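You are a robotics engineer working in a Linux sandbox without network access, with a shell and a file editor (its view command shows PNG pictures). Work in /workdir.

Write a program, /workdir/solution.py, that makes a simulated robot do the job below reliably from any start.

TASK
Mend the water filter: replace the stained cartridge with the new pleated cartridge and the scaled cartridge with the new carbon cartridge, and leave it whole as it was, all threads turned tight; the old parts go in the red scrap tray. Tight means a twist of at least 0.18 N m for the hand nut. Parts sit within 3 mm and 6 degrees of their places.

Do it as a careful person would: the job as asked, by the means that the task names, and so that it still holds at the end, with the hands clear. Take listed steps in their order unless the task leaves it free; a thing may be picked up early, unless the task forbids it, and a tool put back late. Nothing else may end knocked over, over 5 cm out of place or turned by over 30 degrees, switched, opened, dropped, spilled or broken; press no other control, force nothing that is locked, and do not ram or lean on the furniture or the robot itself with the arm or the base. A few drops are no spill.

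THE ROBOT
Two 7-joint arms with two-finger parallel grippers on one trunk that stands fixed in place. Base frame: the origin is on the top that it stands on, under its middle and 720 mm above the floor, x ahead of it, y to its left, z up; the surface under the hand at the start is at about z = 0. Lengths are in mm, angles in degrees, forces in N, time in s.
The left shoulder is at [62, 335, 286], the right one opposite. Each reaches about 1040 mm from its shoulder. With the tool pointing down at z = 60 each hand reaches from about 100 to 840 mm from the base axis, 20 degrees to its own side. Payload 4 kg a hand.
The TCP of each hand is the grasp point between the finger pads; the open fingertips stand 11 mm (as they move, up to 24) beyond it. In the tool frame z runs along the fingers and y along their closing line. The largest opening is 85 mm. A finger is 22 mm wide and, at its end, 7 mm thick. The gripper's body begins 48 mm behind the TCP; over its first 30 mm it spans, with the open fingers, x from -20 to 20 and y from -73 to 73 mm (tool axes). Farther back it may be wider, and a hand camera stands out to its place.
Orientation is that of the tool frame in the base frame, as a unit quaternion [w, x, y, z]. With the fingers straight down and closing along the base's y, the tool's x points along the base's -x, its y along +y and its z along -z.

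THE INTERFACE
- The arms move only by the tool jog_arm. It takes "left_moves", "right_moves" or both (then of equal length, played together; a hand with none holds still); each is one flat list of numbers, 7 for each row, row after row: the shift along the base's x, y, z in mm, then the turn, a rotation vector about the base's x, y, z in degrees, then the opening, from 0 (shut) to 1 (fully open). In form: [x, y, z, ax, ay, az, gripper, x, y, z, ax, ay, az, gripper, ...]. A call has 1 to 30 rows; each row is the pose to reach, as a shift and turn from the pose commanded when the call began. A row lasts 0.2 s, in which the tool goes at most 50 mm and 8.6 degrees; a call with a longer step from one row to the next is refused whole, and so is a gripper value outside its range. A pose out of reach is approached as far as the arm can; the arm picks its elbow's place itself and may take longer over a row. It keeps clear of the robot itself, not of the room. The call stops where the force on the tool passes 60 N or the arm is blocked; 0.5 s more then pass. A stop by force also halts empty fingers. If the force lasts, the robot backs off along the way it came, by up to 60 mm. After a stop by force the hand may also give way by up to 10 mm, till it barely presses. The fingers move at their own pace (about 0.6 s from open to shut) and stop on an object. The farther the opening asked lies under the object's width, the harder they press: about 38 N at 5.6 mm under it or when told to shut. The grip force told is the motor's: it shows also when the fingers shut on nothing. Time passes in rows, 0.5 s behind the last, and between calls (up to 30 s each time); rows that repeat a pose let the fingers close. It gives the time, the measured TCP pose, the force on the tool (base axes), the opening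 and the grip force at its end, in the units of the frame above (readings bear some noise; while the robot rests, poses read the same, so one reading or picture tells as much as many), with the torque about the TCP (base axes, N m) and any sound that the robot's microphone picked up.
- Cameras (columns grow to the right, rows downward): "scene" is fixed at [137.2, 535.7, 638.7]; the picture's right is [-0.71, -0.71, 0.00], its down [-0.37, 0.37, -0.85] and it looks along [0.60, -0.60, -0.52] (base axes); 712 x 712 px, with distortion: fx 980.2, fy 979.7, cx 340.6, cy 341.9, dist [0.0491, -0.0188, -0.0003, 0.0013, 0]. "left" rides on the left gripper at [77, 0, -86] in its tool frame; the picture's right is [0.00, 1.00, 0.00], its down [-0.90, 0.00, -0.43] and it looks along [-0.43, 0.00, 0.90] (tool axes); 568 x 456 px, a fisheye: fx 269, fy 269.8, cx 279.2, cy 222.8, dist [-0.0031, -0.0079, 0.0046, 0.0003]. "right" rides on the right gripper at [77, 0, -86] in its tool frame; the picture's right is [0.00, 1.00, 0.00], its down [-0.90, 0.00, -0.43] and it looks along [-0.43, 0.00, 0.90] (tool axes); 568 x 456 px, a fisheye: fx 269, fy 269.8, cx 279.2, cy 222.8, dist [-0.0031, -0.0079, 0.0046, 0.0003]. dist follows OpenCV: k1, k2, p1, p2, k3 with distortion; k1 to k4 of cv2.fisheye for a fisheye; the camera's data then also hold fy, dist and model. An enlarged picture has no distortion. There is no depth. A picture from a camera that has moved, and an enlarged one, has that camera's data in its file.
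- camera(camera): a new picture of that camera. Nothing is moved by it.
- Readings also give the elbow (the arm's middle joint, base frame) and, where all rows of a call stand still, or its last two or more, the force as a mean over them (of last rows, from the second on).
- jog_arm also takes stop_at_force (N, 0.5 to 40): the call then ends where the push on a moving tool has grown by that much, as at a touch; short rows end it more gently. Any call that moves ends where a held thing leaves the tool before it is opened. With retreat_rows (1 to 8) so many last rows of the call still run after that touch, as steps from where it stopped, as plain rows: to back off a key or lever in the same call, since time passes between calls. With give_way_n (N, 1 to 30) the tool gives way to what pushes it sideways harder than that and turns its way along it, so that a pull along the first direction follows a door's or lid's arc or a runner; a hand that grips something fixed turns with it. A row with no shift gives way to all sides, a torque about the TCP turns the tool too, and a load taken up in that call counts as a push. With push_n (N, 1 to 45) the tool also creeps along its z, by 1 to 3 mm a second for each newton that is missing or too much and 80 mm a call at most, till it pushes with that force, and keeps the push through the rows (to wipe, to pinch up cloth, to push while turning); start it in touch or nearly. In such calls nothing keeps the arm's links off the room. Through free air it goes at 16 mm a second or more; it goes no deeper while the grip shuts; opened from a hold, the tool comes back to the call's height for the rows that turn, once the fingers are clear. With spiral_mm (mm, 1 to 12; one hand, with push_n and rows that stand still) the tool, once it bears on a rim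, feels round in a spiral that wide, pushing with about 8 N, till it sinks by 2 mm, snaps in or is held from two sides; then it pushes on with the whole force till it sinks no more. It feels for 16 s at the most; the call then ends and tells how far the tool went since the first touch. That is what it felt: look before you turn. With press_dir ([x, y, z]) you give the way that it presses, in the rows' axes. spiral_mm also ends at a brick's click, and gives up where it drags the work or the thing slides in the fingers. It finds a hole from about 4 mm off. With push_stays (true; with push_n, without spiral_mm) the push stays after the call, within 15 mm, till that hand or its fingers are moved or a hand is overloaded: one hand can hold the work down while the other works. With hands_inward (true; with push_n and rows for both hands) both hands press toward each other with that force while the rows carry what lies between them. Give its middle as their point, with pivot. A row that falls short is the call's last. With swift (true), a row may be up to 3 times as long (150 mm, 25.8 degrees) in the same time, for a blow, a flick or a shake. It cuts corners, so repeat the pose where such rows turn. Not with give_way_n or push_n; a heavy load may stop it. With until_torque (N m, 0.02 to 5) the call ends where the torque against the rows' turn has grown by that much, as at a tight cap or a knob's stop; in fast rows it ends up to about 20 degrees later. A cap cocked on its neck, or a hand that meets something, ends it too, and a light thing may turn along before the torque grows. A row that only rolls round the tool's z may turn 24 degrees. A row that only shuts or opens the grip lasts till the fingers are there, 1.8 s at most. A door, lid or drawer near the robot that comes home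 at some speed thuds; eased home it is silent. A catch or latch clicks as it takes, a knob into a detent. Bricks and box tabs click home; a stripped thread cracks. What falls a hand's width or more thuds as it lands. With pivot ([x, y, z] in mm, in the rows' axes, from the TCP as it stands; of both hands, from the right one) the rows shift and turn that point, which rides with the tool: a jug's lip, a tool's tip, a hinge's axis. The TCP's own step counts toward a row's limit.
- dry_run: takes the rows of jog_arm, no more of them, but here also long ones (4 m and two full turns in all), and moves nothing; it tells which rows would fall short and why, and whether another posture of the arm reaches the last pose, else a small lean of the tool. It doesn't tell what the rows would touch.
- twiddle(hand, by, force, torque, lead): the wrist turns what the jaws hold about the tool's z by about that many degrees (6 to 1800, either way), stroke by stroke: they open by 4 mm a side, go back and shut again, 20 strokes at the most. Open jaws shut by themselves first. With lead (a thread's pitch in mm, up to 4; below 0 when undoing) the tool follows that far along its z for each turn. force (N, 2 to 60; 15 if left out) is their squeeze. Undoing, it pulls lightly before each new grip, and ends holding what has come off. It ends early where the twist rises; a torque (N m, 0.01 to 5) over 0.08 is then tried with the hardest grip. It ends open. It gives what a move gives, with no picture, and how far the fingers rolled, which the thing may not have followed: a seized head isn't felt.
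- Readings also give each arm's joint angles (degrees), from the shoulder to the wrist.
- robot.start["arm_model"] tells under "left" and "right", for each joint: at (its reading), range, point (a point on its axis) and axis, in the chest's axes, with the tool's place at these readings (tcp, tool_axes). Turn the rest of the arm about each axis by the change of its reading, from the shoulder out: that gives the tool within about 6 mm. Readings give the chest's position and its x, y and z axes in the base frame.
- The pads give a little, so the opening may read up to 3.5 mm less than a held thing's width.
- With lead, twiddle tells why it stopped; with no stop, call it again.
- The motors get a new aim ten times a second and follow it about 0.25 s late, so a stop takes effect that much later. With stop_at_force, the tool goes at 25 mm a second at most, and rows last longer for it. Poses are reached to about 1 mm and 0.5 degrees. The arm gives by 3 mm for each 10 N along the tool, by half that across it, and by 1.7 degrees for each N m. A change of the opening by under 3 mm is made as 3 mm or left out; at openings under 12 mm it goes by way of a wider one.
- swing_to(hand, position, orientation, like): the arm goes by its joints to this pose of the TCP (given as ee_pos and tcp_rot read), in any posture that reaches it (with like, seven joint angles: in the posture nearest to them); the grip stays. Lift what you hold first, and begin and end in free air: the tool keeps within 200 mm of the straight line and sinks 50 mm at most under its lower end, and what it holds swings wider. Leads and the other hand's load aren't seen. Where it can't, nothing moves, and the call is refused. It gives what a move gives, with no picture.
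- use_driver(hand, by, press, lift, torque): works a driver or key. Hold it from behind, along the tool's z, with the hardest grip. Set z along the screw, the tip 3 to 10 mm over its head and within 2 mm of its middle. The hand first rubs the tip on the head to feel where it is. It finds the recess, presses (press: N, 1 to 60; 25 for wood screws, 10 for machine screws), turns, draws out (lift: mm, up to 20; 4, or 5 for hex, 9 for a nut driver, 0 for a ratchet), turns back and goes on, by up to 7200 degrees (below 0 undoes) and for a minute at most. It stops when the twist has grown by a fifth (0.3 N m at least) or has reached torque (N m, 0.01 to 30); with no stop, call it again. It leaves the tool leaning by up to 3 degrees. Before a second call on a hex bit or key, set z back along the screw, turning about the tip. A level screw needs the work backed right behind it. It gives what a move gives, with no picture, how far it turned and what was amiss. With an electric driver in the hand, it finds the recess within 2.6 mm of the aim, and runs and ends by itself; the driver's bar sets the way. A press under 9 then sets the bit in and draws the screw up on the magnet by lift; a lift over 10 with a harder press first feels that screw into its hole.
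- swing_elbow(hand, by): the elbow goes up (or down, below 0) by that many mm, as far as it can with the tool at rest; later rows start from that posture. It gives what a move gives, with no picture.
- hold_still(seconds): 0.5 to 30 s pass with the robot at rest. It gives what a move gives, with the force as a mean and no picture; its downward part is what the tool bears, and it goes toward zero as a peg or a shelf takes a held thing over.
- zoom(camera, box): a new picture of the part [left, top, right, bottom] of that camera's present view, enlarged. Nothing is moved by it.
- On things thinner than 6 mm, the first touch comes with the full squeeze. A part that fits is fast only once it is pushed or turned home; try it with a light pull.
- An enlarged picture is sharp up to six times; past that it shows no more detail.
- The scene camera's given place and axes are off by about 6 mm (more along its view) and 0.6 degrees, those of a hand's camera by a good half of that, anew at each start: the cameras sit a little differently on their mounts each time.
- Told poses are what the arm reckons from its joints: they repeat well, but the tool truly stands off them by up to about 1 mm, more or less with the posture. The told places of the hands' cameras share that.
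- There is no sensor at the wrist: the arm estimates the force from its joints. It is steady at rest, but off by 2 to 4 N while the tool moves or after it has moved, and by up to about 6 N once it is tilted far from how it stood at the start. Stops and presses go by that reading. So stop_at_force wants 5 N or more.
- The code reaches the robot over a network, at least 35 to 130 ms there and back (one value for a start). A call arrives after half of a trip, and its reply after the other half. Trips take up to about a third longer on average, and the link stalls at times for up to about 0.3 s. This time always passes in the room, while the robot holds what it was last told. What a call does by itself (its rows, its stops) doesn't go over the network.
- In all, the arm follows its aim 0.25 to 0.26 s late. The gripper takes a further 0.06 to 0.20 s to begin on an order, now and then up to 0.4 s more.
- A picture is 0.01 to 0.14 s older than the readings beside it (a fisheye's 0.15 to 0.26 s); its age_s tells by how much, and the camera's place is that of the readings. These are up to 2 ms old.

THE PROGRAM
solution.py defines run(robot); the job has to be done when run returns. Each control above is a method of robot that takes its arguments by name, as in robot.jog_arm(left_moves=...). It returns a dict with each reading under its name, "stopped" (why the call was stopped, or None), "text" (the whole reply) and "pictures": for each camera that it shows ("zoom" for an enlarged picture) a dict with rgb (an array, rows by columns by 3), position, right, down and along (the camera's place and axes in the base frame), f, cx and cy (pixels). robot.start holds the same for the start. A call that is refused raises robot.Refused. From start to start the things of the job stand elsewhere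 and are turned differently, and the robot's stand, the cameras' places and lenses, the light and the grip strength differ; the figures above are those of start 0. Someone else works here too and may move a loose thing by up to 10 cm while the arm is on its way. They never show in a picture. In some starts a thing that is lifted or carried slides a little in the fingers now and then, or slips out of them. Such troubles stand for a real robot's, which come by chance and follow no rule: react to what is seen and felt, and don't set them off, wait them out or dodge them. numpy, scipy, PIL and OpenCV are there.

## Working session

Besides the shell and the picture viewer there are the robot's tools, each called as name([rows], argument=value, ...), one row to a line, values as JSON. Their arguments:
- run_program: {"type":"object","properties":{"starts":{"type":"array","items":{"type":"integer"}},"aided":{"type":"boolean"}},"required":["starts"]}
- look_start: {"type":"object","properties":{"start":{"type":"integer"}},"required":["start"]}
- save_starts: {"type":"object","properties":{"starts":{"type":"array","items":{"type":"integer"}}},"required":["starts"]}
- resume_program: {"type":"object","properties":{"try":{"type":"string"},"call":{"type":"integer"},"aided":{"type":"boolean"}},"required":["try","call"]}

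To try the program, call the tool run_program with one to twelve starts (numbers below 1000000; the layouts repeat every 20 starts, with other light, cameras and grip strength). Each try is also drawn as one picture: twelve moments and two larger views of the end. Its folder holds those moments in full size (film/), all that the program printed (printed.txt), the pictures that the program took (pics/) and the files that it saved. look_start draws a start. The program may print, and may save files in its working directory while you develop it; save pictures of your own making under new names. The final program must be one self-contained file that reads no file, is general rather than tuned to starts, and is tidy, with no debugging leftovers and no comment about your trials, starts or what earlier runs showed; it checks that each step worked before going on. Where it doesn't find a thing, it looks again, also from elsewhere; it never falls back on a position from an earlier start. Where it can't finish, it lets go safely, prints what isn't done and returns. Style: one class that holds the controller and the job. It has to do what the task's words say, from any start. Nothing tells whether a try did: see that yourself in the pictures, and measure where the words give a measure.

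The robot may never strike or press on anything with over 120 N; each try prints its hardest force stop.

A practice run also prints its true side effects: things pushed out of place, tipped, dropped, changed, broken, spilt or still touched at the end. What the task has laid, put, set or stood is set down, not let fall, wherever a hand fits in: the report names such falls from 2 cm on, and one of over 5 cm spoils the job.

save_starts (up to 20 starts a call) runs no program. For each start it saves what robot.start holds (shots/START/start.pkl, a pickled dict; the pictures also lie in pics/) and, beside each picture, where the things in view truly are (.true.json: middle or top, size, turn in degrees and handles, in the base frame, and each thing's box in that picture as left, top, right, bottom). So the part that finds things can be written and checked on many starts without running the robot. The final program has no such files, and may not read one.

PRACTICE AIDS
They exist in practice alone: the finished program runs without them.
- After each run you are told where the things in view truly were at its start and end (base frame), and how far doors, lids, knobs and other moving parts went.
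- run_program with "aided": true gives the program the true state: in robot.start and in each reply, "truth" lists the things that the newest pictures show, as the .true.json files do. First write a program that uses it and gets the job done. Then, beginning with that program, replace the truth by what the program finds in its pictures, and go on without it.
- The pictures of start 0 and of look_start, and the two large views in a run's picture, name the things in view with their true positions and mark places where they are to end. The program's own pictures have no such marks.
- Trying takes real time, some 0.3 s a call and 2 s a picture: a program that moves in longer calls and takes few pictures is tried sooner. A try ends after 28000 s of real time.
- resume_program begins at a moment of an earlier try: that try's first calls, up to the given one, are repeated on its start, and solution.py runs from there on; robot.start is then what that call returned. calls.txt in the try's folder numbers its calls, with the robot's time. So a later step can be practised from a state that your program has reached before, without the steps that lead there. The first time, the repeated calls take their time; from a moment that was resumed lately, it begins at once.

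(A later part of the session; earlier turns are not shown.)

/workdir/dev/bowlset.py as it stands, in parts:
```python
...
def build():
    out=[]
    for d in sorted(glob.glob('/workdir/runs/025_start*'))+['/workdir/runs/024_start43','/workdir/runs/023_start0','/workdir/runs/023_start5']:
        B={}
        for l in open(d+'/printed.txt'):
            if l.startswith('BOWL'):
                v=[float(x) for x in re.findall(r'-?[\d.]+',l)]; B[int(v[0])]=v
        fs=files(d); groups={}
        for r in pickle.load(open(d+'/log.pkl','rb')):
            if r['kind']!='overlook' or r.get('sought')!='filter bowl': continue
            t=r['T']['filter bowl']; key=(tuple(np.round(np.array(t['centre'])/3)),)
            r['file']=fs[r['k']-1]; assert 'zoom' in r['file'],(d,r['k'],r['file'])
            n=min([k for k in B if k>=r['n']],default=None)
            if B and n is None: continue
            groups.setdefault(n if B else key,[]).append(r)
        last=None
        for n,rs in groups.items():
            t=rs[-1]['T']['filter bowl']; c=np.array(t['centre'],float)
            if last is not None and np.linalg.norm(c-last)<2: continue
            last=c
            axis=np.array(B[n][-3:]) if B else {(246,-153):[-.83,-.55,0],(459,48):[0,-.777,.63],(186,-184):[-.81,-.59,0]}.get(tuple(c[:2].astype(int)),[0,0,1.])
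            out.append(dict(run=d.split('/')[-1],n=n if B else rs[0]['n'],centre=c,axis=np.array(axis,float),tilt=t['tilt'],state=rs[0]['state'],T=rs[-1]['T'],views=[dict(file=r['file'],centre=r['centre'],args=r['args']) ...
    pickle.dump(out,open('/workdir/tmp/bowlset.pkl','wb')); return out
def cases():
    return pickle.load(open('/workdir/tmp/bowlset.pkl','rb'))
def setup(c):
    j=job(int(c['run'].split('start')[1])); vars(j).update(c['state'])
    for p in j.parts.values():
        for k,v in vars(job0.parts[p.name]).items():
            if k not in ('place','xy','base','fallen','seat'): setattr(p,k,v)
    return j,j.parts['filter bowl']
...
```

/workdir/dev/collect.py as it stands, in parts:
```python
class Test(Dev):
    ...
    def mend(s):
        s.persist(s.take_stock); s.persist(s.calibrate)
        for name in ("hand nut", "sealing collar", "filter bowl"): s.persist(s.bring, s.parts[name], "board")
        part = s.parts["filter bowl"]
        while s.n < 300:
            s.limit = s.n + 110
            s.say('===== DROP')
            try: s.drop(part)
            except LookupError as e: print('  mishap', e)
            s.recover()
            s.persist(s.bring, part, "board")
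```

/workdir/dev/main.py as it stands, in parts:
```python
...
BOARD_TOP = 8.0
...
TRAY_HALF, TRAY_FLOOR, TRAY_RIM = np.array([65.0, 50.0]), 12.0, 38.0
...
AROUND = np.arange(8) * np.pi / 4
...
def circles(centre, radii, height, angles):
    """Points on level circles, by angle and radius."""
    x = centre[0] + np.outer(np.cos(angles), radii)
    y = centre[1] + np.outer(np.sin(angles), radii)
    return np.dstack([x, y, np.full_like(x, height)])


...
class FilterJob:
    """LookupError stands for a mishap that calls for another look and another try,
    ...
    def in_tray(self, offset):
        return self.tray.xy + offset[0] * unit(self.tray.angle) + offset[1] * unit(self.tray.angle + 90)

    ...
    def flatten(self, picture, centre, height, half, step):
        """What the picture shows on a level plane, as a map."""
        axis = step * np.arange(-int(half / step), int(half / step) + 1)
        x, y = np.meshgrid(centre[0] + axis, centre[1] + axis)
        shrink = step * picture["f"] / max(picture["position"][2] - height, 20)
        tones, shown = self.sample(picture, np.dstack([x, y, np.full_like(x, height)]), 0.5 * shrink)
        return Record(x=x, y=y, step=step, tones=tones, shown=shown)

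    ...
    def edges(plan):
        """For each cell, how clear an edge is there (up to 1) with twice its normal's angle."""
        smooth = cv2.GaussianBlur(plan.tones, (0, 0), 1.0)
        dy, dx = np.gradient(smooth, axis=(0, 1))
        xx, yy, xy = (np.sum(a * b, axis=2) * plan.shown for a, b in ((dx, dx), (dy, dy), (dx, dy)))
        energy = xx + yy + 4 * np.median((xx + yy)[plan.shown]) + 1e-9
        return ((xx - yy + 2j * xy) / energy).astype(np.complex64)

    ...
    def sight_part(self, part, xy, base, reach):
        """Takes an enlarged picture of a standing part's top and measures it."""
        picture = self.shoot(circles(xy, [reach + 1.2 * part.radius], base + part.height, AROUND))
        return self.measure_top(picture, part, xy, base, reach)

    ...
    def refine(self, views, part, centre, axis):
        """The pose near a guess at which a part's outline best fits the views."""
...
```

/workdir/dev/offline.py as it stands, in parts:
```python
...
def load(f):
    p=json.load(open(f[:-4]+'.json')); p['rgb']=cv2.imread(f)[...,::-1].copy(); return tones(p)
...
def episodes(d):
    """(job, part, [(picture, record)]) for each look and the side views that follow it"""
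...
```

View /workdir/tmp/m.png

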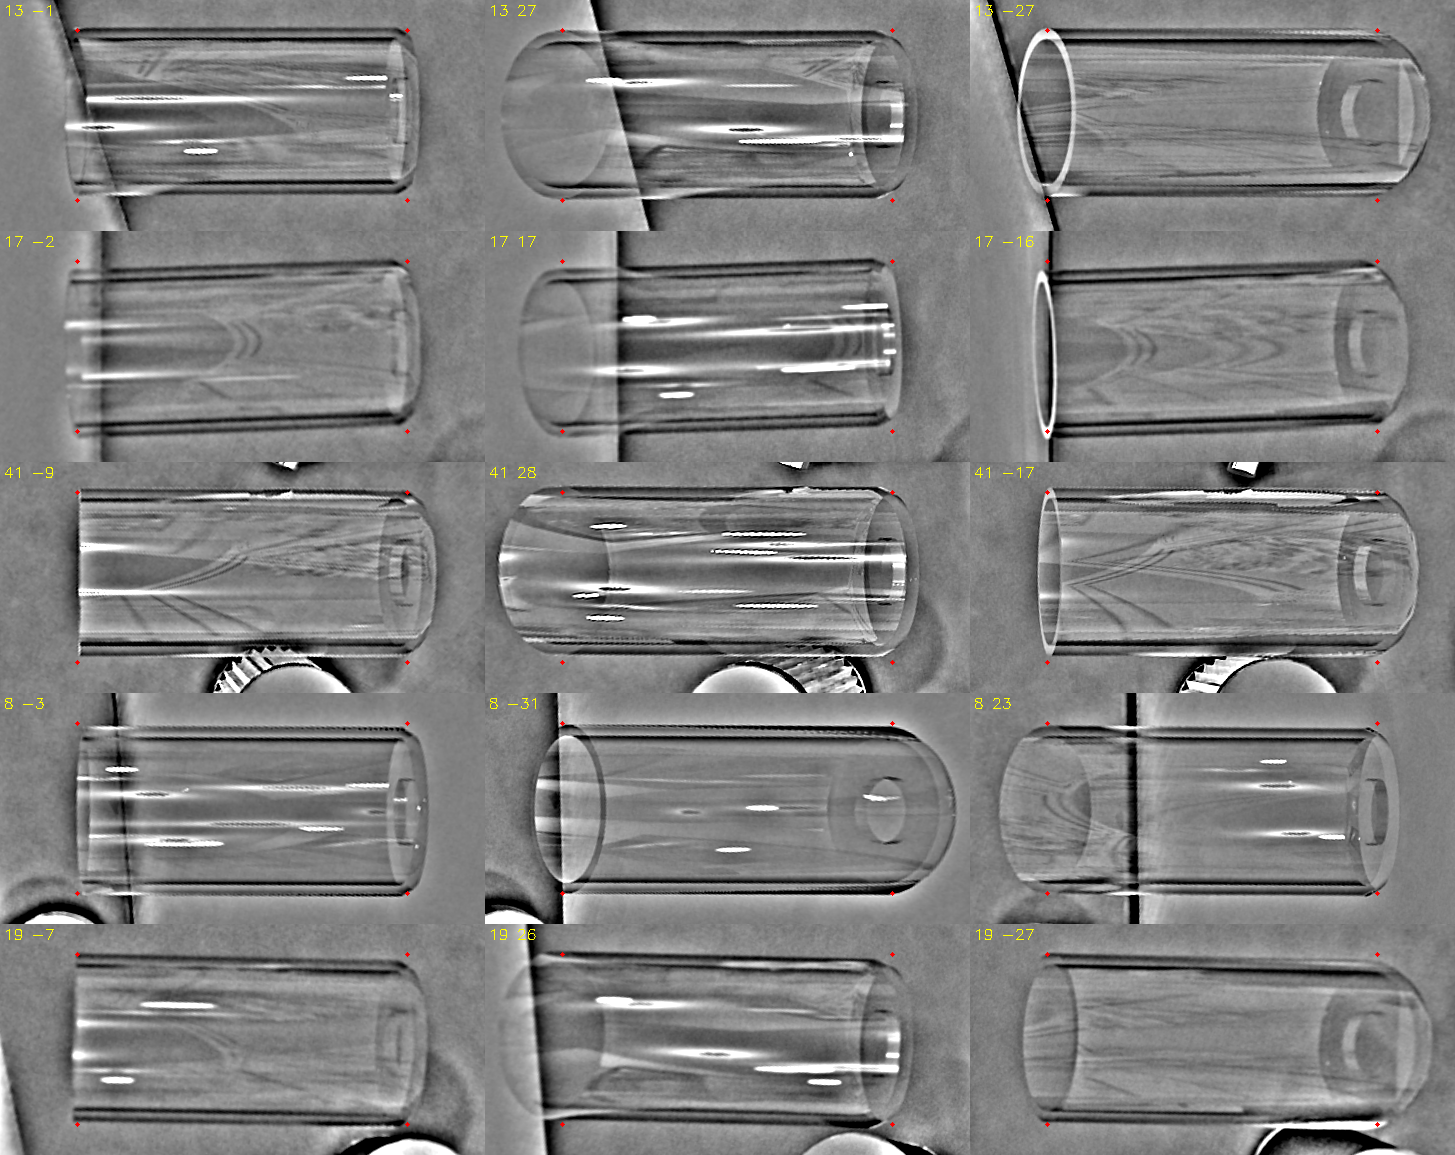

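```bash
cd /workdir && cat > tmp/exp.py <<'EOF'
import sys; sys.path.insert(0,'/workdir/dev')
from bowlset import *
P=dict(sig=0.8,loc=2.5,lam=1.0,floor=3.0,pw=2)
def thin(plan):
    smooth=cv2.GaussianBlur(plan.tones,(0,0),P['sig'])
    dy,dx=np.gradient(smooth,axis=(0,1))
    xx,yy,xy=(np.sum(a*b,axis=2)*plan.shown for a,b in ((dx,dx),(dy,dy),(dx,dy)))
    e=(xx+yy).astype(np.float32)
    energy=e+P['lam']*cv2.GaussianBlur(e,(0,0),P['loc'])+P['floor']*np.median(e[plan.shown])+1e-9
    return ((xx-yy+2j*xy)/energy).astype(np.complex64)
def view_of(j,pic,centre,half,part,slacks=(1,3,5)):
    plan=j.flatten(pic,centre,BOARD_TOP+part.radius,half,1.0)
    view=Record(eye=np.array(pic['position']),level=BOARD_TOP+part.radius,corner=np.array([plan.x[0,0],plan.y[0,0]]))
    e=thin(plan); size=np.abs(e); ang=np.angle(e)
    sharp=[(size*np.maximum(np.cos(ang-2*a),0)**4).astype(np.float32) for a in np.pi*(np.arange(12)/12+0.5)]
    view.edges={s:np.array([cv2.GaussianBlur(cv2.dilate(l,np.ones((s,s))),(0,0),s/5+0.4) for l in sharp]) for s in slacks}
    return view
def along_edges(view,pts,slack):
    cells=FilterJob.cells(view,pts); steps,mid=np.diff(cells,axis=-2),(cells[...,1:,:]+cells[...,:-1,:])/2
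    L=view.edges[slack]; layer=np.rint(np.arctan2(steps[...,1],steps[...,0])/np.pi*12).astype(int)%12
    c,r=np.moveaxis(np.clip(np.rint(mid).astype(int),0,L.shape[1]-1),-1,0); w=np.linalg.norm(steps,axis=-1)
    return (L[layer,r,c]*w).sum(-1)/w.sum(-1)
if __name__=='__main__':
    R=np.arange(6,34,0.5); Z=np.arange(-66,66,0.5); H=0; S=0; n=0
    for c in cases():
        if not 60<c['tilt']<120: continue
        j,p=setup(c)
        for v in c['views'][-3:]:
            if np.linalg.norm(v['centre']-c['centre'][:2])>110: continue
            view=view_of(j,load(v['file']),c['centre'][:2],110,p,(1,)); a=c['axis']/np.linalg.norm(c['axis'])
            s=view.eye-c['centre']; t=s-(s@a)*a; d=np.linalg.norm(t); t/=d; w=np.cross(a,t); an=np.linspace(-np.pi,np.pi,25)
            rad=np.cos(an)[:,None]*t+np.sin(an)[:,None]*w
            H=H+along_edges(view,c['centre']+R[:,None,None,None]*rad+Z[None,:,None,None]*a,1); n+=1
            S=S+sum(along_edges(view,c['centre']+np.linspace(-50,50,17)[:,None]*a+(R[:,None]*((R/d)[:,None]*t+k*np.sqrt(1-(R/d)**2)[:,None]*w))[:,None],1) for k in (-1,1))/2
    H/=n; print(n,'sides',dict(zip(R[30:50],(S/n)[30:50].round(2).tolist())))
    from scipy.ndimage import maximum_filter
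    for i,k in zip(*np.where((H==maximum_filter(H,5))&(H>0.1))): print(R[i],Z[k],round(H[i,k],2))
    print(np.median(H))
EOF
python3 tmp/exp.py | sed 's/np.float64//g'
```

```text
78 sides {(21.0): 0.35, (21.5): 0.37, (22.0): 0.37, (22.5): 0.35, (23.0): 0.33, (23.5): 0.3, (24.0): 0.29, (24.5): 0.26, (25.0): 0.26, (25.5): 0.25, (26.0): 0.25, (26.5): 0.27, (27.0): 0.28, (27.5): 0.31, (28.0): 0.31, (28.5): 0.29, (29.0): 0.26, (29.5): 0.19, (30.0): 0.15, (30.5): 0.1}
8.0 55.0 0.17
8.5 -58.5 0.11
11.0 -58.0 0.11
16.0 56.0 0.15
25.5 54.5 0.17
26.0 -55.0 0.19
0.021934156206235345
```

```bash
cd /workdir && cat > tmp/exp2.py <<'EOF'
import sys; sys.path.insert(0,'/workdir/tmp')
from exp import *
import exp
RINGS={'filter bowl':((26.5,0),(25,109),(10.5,109)),'hand nut':((17,5),(17,19.5),(8.7,0)),'sealing collar':((20,4),(20,15),(11,0))}
WALLS={'filter bowl':(27.7,22.2)}
class J(FilterJob):
    def edge_view(self, picture, centre, half, part):
        plan = self.flatten(picture, centre, BOARD_TOP + part.radius, half, 1.0)
        view = Record(eye=np.array(picture["position"]), level=BOARD_TOP + part.radius, corner=np.array([plan.x[0, 0], plan.y[0, 0]]))
        kept = np.ones(plan.x.shape, np.uint8)
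        for other in self.parts.values() if part.colour else ():
            if other is not part and other.place != "lost" and not other.fallen:
                xy = self.rod if other.place == "rod" else other.xy
                ends = [circles(xy, [other.radius + 4], other.base + z, AROUND) for z in (0, other.height)]
                cv2.fillConvexPoly(kept, cv2.convexHull(self.cells(view, np.vstack(ends)).astype(np.int32)), 0)
        corners = np.array([[1, 1], [1, -1], [-1, -1], [-1, 1]])
        for inset, height in ((0, TRAY_RIM), (4, TRAY_RIM), (6, TRAY_FLOOR), (2, BOARD_TOP)):
            rim = np.array([[*self.in_tray(corner * (TRAY_HALF - inset)), height] for corner in corners])
            cv2.polylines(kept, [self.cells(view, rim).astype(np.int32)], True, 0, 10)
        edges = thin(plan) * kept
        sharp = [np.abs(edges) * np.maximum(np.cos(np.angle(edges) - angle, dtype=np.float32), 0) ** 4 for angle in np.pi * (np.arange(12) / 6 + 1)]
        view.edges = {slack: np.array([cv2.GaussianBlur(cv2.dilate(layer, np.ones((slack, slack))), (0, 0), slack / 5 + 0.4) for layer in sharp]) for slack in (1, 5)}
        return view
    def match(self, view, part, centres, axes, slack, detail=False):
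        rings=RINGS.get(part.name,((21,0),(21,47))); walls=WALLS.get(part.name,(rings[0][0],))
        sight = view.eye - centres
        along = np.sum(sight * axes, axis=1, keepdims=True)
        toward = sight - along * axes
        apart = np.linalg.norm(toward, axis=1, keepdims=True) + 1e-6
        toward = (toward / apart)[:, None]; beside = np.cross(axes[:, None], toward)
        share = np.linspace(-1, 1, 17)
        wires = []    # radius, angles, levels, visible
        for radius, level in rings:
            level -= part.height / 2
            seen = (along - level) * level > 0
            if radius == rings[0][0]:
                seen = seen | (np.cos(np.pi * (share[1:] + share[:-1]) / 2) > radius / apart)
            wires.append((radius, np.pi * share, level + 0 * share, seen | (not part.colour)))
        for radius in walls:
            for side in (-1, 1):
                wires.append((radius, side * np.arccos(np.minimum(radius / apart, 1)), np.linspace(rings[0][1], rings[1][1], 17) - part.height / 2, apart > radius))
        layers = view.edges[slack]; total = length = 0; D=[]
        for radius, angles, levels, seen in wires:
            cells = self.cells(view, centres[:, None] + levels[:, None] * axes[:, None] + radius * (np.cos(angles)[..., None] * toward + np.sin(angles)[..., None] * beside))
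            steps, middles = np.diff(cells, axis=1), (cells[:, 1:] + cells[:, :-1]) / 2
            weight = np.linalg.norm(steps, axis=-1) * seen
            layer = np.rint(np.arctan2(steps[..., 1], steps[..., 0]) / np.pi * 12).astype(int) % 12
            column, row = np.moveaxis(np.clip(np.rint(middles).astype(int), 0, layers.shape[1] - 1), -1, 0)
            a,b=np.sum(layers[layer, row, column] * weight, axis=1),weight.sum(axis=1); D.append(a/(b+1e-9))
            total = total + np.sqrt(a*b); length = length + b
        return np.array(D).T if detail else (total / length) ** 2
def conv(c):
    j,p=setup(c); j.__class__=J; return j,p
if __name__=='__main__':
    R=np.arange(6,34,0.5); Z=np.arange(-66,66,0.5); H=0; S=0; n=0
    for i,c in enumerate(cases()):
        if not 30<c['tilt']<120 and i%4 and c['tilt']<170: continue
        j,p=conv(c); vs=[v for v in c['views'] if np.linalg.norm(v['centre']-c['centre'][:2])<110][-3:]
        if not vs: continue
        views=[j.edge_view(load(v['file']),c['centre'][:2],130,p) for v in vs]
        f=j.refine(views,p,c['centre'],c['axis']); g=j.refine(views,p,c['centre'],-c['axis'])
        print(i,c['tilt'],len(views),(f.centre-c['centre']).round(1),'%.1f sc %.3f rev %.3f'%(np.degrees(np.arccos(f.axis@c['axis']/np.linalg.norm(c['axis']))),f.score,g.score),np.mean([j.match(v,p,f.centre[None],f.axis[None],1,True)[0] for v in views],0),'' if f.score>g.score*1.05 else '<<<')
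        if not 60<c['tilt']<120: continue
        for view in views:
            a=f.axis; s=view.eye-f.centre; t=s-(s@a)*a; d=np.linalg.norm(t); t/=d; w=np.cross(a,t); an=np.linspace(-np.pi,np.pi,25)
            rad=np.cos(an)[:,None]*t+np.sin(an)[:,None]*w
            H=H+along_edges(view,f.centre+R[:,None,None,None]*rad+Z[None,:,None,None]*a,1); n+=1
    H/=n
    from scipy.ndimage import maximum_filter
    for i,k in zip(*np.where((H==maximum_filter(H,5))&(H>0.1))): print(R[i],Z[k],round(H[i,k],2))
    cv2.imwrite('tmp/m.png',cv2.resize(np.clip(H*900,0,255).astype(np.uint8),None,fx=4,fy=4,interpolation=0))
EOF
time python3 tmp/exp2.py
```

```text
0 0 3 [0.4 1.3 0.7] 0.9 sc 0.288 rev 0.256 [0.22 0.29 0.31 0.42 0.33 0.19 0.22] 
1 90 3 [0.4 0.1 2.3] 0.3 sc 0.357 rev 0.333 [0.22 0.23 0.24 0.56 0.41 0.33 0.56] 
3 90 3 [0.3 0.2 2.1] 0.5 sc 0.430 rev 0.403 [0.29 0.33 0.21 0.58 0.57 0.5  0.53] 
4 0 3 [ 0.6 -0.4 -1.9] 0.5 sc 0.289 rev 0.245 [0.23 0.32 0.25 0.42 0.46 0.19 0.15] 
5 100 3 [ 1.2  0.4 -1. ] 0.7 sc 0.263 rev 0.252 [0.12 0.13 0.17 0.32 0.31 0.47 0.4 ] <<<
6 90 3 [ 1.5 -0.  -0.6] 0.9 sc 0.285 rev 0.271 [0.2  0.25 0.12 0.29 0.3  0.49 0.28] 
8 94 3 [0.8 1.1 0.5] 1.2 sc 0.360 rev 0.356 [0.25 0.25 0.25 0.48 0.47 0.46 0.42] <<<
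10 95 3 [1.  0.6 1.4] 1.1 sc 0.366 rev 0.338 [0.28 0.34 0.24 0.42 0.49 0.42 0.41] 
12 90 3 [ 0.9 -0.2  1.2] 0.9 sc 0.332 rev 0.312 [0.22 0.26 0.23 0.41 0.41 0.37 0.51] 
13 90 3 [ 1.1  0.4 -0.3] 0.7 sc 0.311 rev 0.298 [0.21 0.18 0.17 0.38 0.4  0.43 0.39] <<<
16 90 3 [0.  0.7 0. ] 0.9 sc 0.325 rev 0.318 [0.21 0.19 0.21 0.32 0.44 0.44 0.55] <<<
17 90 3 [-0.6  1.1  0.6] 2.3 sc 0.358 rev 0.342 [0.26 0.2  0.18 0.44 0.47 0.45 0.51] <<<
18 180 3 [-0.2  0.3 -0.7] 1.5 sc 0.295 rev 0.259 [0.33 0.24 0.26 0.27 0.24 0.19 0.18] 
19 90 3 [-0.2  1.4  1.6] 1.9 sc 0.345 rev 0.349 [0.27 0.16 0.13 0.46 0.45 0.5  0.53] <<<
20 180 3 [-0.7  0.  -1.6] 1.6 sc 0.289 rev 0.262 [0.32 0.24 0.24 0.26 0.24 0.29 0.15] 
22 90 3 [-0.9  0.1  0.5] 0.2 sc 0.268 rev 0.260 [0.28 0.17 0.14 0.15 0.41 0.51 0.27] <<<
24 105 3 [ 0.   0.8 -3.7] 0.7 sc 0.206 rev 0.206 [0.12 0.2  0.2  0.2  0.2  0.36 0.21] <<<
26 90 3 [ 0.8 -0.9  1.5] 1.4 sc 0.272 rev 0.273 [0.12 0.19 0.1  0.55 0.21 0.47 0.36] <<<
28 91 3 [-0.7 -0.8  1.4] 2.1 sc 0.314 rev 0.314 [0.29 0.27 0.11 0.39 0.3  0.38 0.39] <<<
29 90 3 [-1.1 -1.   0.9] 0.5 sc 0.315 rev 0.285 [0.21 0.16 0.16 0.39 0.44 0.3  0.57] 
32 90 3 [-1.3 -0.3  1.8] 1.1 sc 0.274 rev 0.264 [0.13 0.2  0.13 0.29 0.37 0.59 0.27] <<<
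34 90 3 [-1.3 -1.  -3.4] 3.1 sc 0.265 rev 0.269 [0.15 0.17 0.1  0.39 0.34 0.51 0.25] <<<
36 0 3 [-0.7 -0.8 -0.3] 1.5 sc 0.268 rev 0.231 [0.19 0.31 0.25 0.31 0.31 0.14 0.16] 
37 90 3 [0.  0.1 0.3] 1.6 sc 0.305 rev 0.307 [0.26 0.15 0.11 0.29 0.45 0.39 0.53] <<<
40 90 3 [-1.3  1.4  0.4] 1.2 sc 0.271 rev 0.267 [0.28 0.18 0.11 0.2  0.23 0.58 0.37] <<<
41 90 3 [-0.4  1.8  1.3] 0.2 sc 0.275 rev 0.269 [0.3  0.18 0.14 0.21 0.3  0.31 0.47] <<<
42 180 3 [ 0.3  2.5 -0.3] 1.3 sc 0.291 rev 0.270 [0.34 0.22 0.3  0.42 0.46 0.06 0.19] 
43 91 3 [-0.2  1.6  1.3] 0.7 sc 0.311 rev 0.308 [0.31 0.27 0.14 0.28 0.38 0.5  0.3 ] <<<
44 180 3 [-0.3  2.4 -1.6] 0.8 sc 0.296 rev 0.283 [0.32 0.24 0.3  0.2  0.29 0.25 0.27] <<<
46 105 3 [-0.   1.9 -1. ] 0.9 sc 0.228 rev 0.233 [0.12 0.18 0.22 0.2  0.22 0.36 0.37] <<<
48 180 3 [2.4 1.7 0.5] 0.9 sc 0.247 rev 0.212 [0.31 0.19 0.07 0.29 0.34 0.23 0.19] 
50 90 3 [0.8 0.9 0.8] 2.1 sc 0.250 rev 0.237 [0.13 0.17 0.13 0.38 0.24 0.26 0.53] 
52 0 3 [ 1.2 -0.3 -1.6] 0.6 sc 0.294 rev 0.244 [0.23 0.37 0.32 0.25 0.33 0.21 0.13] 
53 90 3 [0.4 0.8 3.4] 1.9 sc 0.293 rev 0.287 [0.35 0.16 0.12 0.45 0.39 0.23 0.35] <<<
54 90 3 [ 0.4  0.7 -2.1] 0.7 sc 0.170 rev 0.158 [0.03 0.16 0.13 0.38 0.1  0.39 0.22] 
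56 51 3 [ 0.2  1.  -3.3] 2.4 sc 0.240 rev 0.234 [0.15 0.09 0.1  0.33 0.38 0.37 0.41] <<<
58 90 1 [ 1.4 -3.1 -1. ] 1.1 sc 0.307 rev 0.351 [0.35 0.18 0.06 0.47 0.24 0.45 0.28] <<<
6.0 -58.5 0.11
6.0 48.5 0.1
7.5 56.5 0.17
8.0 -58.5 0.11
8.5 49.0 0.1
16.0 56.5 0.15
23.0 51.0 0.12
24.0 55.0 0.2
26.0 -55.0 0.22
real	0m17.009s
user	0m16.614s
sys	0m0.317s
```

```bash
cd /workdir && cat > tmp/exp3.py <<'EOF'
import sys; sys.path.insert(0,'/workdir/tmp')
from exp2 import *
R=np.arange(4,30,1.0); Z=np.arange(36,64,1.0); D=[]; ids=[]
for i,c in enumerate(cases()):
    if not 30<c['tilt']<120: continue
    j,p=conv(c); vs=[v for v in c['views'] if np.linalg.norm(v['centre']-c['centre'][:2])<110][-3:]
    if len(vs)<3: continue
    views=[j.edge_view(load(v['file']),c['centre'][:2],130,p) for v in vs]
    for sg in (1,-1):
        f=j.refine(views,p,c['centre'],sg*c['axis']); H=0
        for view in views:
            a=sg*f.axis; s=view.eye-f.centre; t=s-(s@a)*a; d=np.linalg.norm(t); t/=d; w=np.cross(a,t); an=np.linspace(-np.pi,np.pi,17)
            rad=np.cos(an)[:,None]*t+np.sin(an)[:,None]*w
            for k in (1,-1): H=H+k*along_edges(view,f.centre+R[:,None,None,None]*rad+k*Z[None,:,None,None]*a,1)/3
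        D.append(H); ids.append(i)
D=np.array(D); pickle.dump((R,Z,D,ids),open('tmp/asym.pkl','wb'))
np.set_printoptions(linewidth=250)
print('   ',Z.astype(int))
for r,row in zip(R,(D.mean(0)/D.std(0)*10).round().astype(int)): print('%3d'%r,row) if r%2==0 else 0
best=[]
for r0 in range(0,20):
  for r1 in range(r0+1,26):
    for z0 in range(0,26):
      for z1 in range(z0+1,28):
        v=D[:,r0:r1,z0:z1].mean((1,2)); best.append((v.min()/v.mean() if v.mean()>0 else -9,v.mean()/v.std(),R[r0],R[r1-1],Z[z0],Z[z1-1],v.mean()))
for b in sorted(best,reverse=True)[:4]+sorted(best,key=lambda b:-b[1])[:4]: print(np.round(b,2))
EOF
python3 tmp/exp3.py
```

```text
    [36 37 38 39 40 41 42 43 44 45 46 47 48 49 50 51 52 53 54 55 56 57 58 59 60 61 62 63]
  4 [-4 -3  0  2  3  3  1  0  2  2  2  4  4  2  0  1  5  8  5  6  8  8  5  2  0 -1 -1 -1]
  6 [-4 -2  1  3  4  1  1  3  3  1  2  3  5  4  2  1  6 10  7  6  9  8  5  1  0 -1 -1 -1]
  8 [-3 -1  1  1  0 -1  2  5  4  2  1  1  3  5  4  3  6  9  7  7  9  8  4  0 -1  0  0 -1]
 10 [-1  0  0 -1 -2  0  4  5  5  4  2  0  0  2  4  5  6  7  6  7  9  8  3  0  0  1  1  0]
 12 [ 1  1 -1 -3 -3  0  3  5  5  4  3  1 -1 -1  1  4  5  5  5  6  7  7  3  1  1  2  1  0]
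 14 [ 2  0 -2 -3 -2  0  2  4  6  6  5  4  1 -1 -2  1  4  5  4  3  6  7  4  4  3  1  0  1]
 16 [ 0 -1 -3 -3 -1 -1  0  2  4  6  6  6  4  1 -1  0  3  3  2  1  4  6  7  7  4  1  2  2]
 18 [ 0 -2 -2 -1  0  0 -1  1  2  2  4  4  6  5  3  3  4  3  0  0  3  7  8  8  5  3  4  5]
 20 [-1 -2 -1  0  0  0  1  1  1  1  1  2  5  6  7  8  6  3  0  0  4  9  9  9  7  6  5  3]
 22 [ 0  0  1  2  3  2  1  0 -1 -2 -3 -1  3  6 10 11  9  2 -2 -1  5  9  8  7  7  5  3  2]
 24 [-1 -1  0  1  3  2  0 -2 -3 -4 -5 -4  0  6 11 14 11  1 -3  0  5  6  6  7  6  4  1  0]
 26 [-1 -1  1  2  3  3  0 -2 -3 -4 -4 -3  1  6 13 15  9  2 -1 -1  1  5  7  7  6  3  1  0]
 28 [-1 -1 -1  1  2  0 -1 -2 -3 -3 -3 -1  2  7 12 12 10  4 -2 -3 -1  3  5  5  4  1  0  0]
[-0.18  1.16  6.    7.   40.   58.    0.03]
[-0.2   1.16  6.    7.   41.   58.    0.03]
[-0.2   1.14  9.   10.   42.   58.    0.03]
[-0.2   1.15  8.   10.   42.   58.    0.03]
[-0.85  1.53 23.   26.   51.   51.    0.07]
[-0.78  1.5  23.   27.   51.   51.    0.07]
[-0.86  1.49 22.   26.   51.   51.    0.07]
[-0.92  1.49 23.   25.   51.   51.    0.07]
```

```bash
cd /workdir && python3 - <<'EOF'
import pickle,numpy as np,itertools
R,Z,D,ids=pickle.load(open('tmp/asym.pkl','rb'))
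F=D.reshape(len(D),-1); names=[(r,z) for r in R for z in Z]
sel=[];v=0
for k in range(5):
    sc=[(v+F[:,i]).mean()/(v+F[:,i]).std() for i in range(F.shape[1])]; i=int(np.argmax(sc)); v=v+F[:,i]; print(names[i],round(sc[i],2),(v<=0).sum(),len(v))
g=lambda r,z:D[:,int(r-4),int(z-36)]
for rings in ([(25,51),(10,55)],[(25,51),(10,54),(10,50)],[(25,51),(8,54),(21,57)],[(25,51),(11,55),(7,55)],[(25,51),(24,55),(10,55),(7,55)]):
    v=sum(g(*x) for x in rings); print(rings,round(v.mean()/v.std(),2),[ids[i] for i in np.where(v<=0)[0]])
EOF
```

```text
(np.float64(26.0), np.float64(51.0)) 1.55 4 54
(np.float64(19.0), np.float64(63.0)) 1.84 3 54
(np.float64(20.0), np.float64(59.0)) 1.88 2 54
(np.float64(26.0), np.float64(51.0)) 1.97 2 54
(np.float64(16.0), np.float64(58.0)) 2.06 1 54
[(25, 51), (10, 55)] 1.34 [17, 17, 24, 37, 37, 53]
[(25, 51), (10, 54), (10, 50)] 1.31 [17, 24, 37, 37, 41]
[(25, 51), (8, 54), (21, 57)] 1.57 [17, 24]
[(25, 51), (11, 55), (7, 55)] 1.01 [8, 17, 17, 19, 19, 37, 37, 41, 43, 43, 53, 53]
[(25, 51), (24, 55), (10, 55), (7, 55)] 0.85 [8, 17, 17, 19, 19, 37, 37, 41, 41, 43, 43, 53, 53]
```

```bash
cd /workdir && cat > tmp/exp4.py <<'EOF'
import sys; sys.path.insert(0,'/workdir/tmp')
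from exp2 import *
import exp2
data=[]
for i,c in enumerate(cases()):
    if c['tilt']<30 and i%3: continue
    j,p=conv(c); vs=[v for v in c['views'] if np.linalg.norm(v['centre']-c['centre'][:2])<110][-3:]
    if len(vs)==3: data.append((i,c,j,p,[j.edge_view(load(v['file']),c['centre'][:2],130,p) for v in vs]))
for rings in (((26.3,0),(25.7,105.5),(24,109),(10.5,109)),((26.3,0),(25.7,105.5),(23,109.5),(10.5,109)),((26.5,0),(26,105.5),(23,109.5)),((26.5,0),(26,105.5),(22,110),(11,109))):
    exp2.RINGS['filter bowl']=rings; r=[]
    for i,c,j,p,views in data:
        f=j.refine(views,p,c['centre'],c['axis']); g=j.refine(views,p,c['centre'],-c['axis']); r.append((i,f.score/g.score,30<c['tilt']<150,f.score))
    r=np.array(r); print(rings,'lying',r[r[:,2]>0,1].mean().round(3),'standing',r[r[:,2]==0,1].min().round(3),'wrong',r[r[:,1]<1,0],'min score',r[:,3].min().round(2))
EOF
python3 tmp/exp4.py; python3 - <<'EOF'
import sys; sys.path.insert(0,'/workdir/dev')
from offline import *
for d in ['023_start0','023_start5']:
    for j,p,rs in episodes('/workdir/runs/'+d):
        t=rs[0]['T'].get(p.name)
        if p.colour and len(rs)>1: print(d,p.name,[r['k'] for r in rs],t['centre'],t['tilt'])
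EOF
```

```text
((26.3, 0), (25.7, 105.5), (24, 109), (10.5, 109)) lying 1.084 standing 0.959 wrong [17. 42. 44. 48. 56.] min score 0.17
((26.3, 0), (25.7, 105.5), (23, 109.5), (10.5, 109)) lying 1.091 standing 1.01 wrong [17. 56.] min score 0.17
((26.5, 0), (26, 105.5), (23, 109.5)) lying 1.075 standing 0.9 wrong [17. 18. 20. 42. 44. 48. 56.] min score 0.17
((26.5, 0), (26, 105.5), (22, 110), (11, 109)) lying 1.092 standing 0.986 wrong [17. 48. 56.] min score 0.16
023_start5 new pleated cartridge [24, 25, 26] [279.0, -99.0, 29.0] 90
023_start5 sealing collar [34, 35, 36] [403.0, 128.0, 28.0] 90
023_start5 hand nut [42, 43, 44] [398.0, -88.0, 26.0] 90
023_start5 new carbon cartridge [49, 50, 51] [240.0, -364.0, 21.0] 90
023_start5 new carbon cartridge [52, 53, 54] [212.0, -229.0, 29.0] 90
```

```bash
cd /workdir && python3 - <<'EOF'
import re
s=open('tmp/exp4.py').read()
s=re.sub(r"for rings in .*:\n","for rings in (((26.3,0),(25.7,105.5),(23,109.5),(10.5,109),(11.5,109)),((26.3,0),(25.7,105.5),(23,109.5),(11.5,109),(11.5,105)),((26.3,0),(25.7,105.5),(23,109.5),(11.5,109),(9.5,105),(11,107)),((26.3,0),(25.7,105.5),(23,109.5),(11.5,109),(11.5,109),(9,109))):\n",s,1)
s=s.replace("r[r[:,2]==0,1].min().round(3)","np.sort(r[r[:,2]==0,1]).round(2)")
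open('tmp/exp4.py','w').write(s)
EOF
python3 tmp/exp4.py
```

```text
((26.3, 0), (25.7, 105.5), (23, 109.5), (10.5, 109), (11.5, 109)) lying 1.094 standing [1.02 1.19 1.19 1.21 1.23 1.23 1.23 1.24 1.27 1.3  1.3  1.33 1.34 1.35 1.39 1.4 ] wrong [17. 37. 40.] min score 0.16
((26.3, 0), (25.7, 105.5), (23, 109.5), (11.5, 109), (11.5, 105)) lying 1.104 standing [1.03 1.24 1.26 1.26 1.27 1.29 1.3  1.3  1.32 1.33 1.33 1.36 1.36 1.38 1.38 1.42] wrong [17.] min score 0.16
((26.3, 0), (25.7, 105.5), (23, 109.5), (11.5, 109), (9.5, 105), (11, 107)) lying 1.125 standing [1.07 1.29 1.32 1.32 1.33 1.34 1.35 1.36 1.36 1.37 1.37 1.41 1.42 1.44 1.46 1.55] wrong [17. 22.] min score 0.15
((26.3, 0), (25.7, 105.5), (23, 109.5), (11.5, 109), (11.5, 109), (9, 109)) lying 1.105 standing [1.08 1.25 1.26 1.27 1.27 1.29 1.3  1.32 1.33 1.34 1.35 1.36 1.38 1.38 1.41 1.5 ] wrong [17. 22. 24. 40.] min score 0.16<stdin>:3: DeprecationWarning: 'count' is passed as positional argument
```

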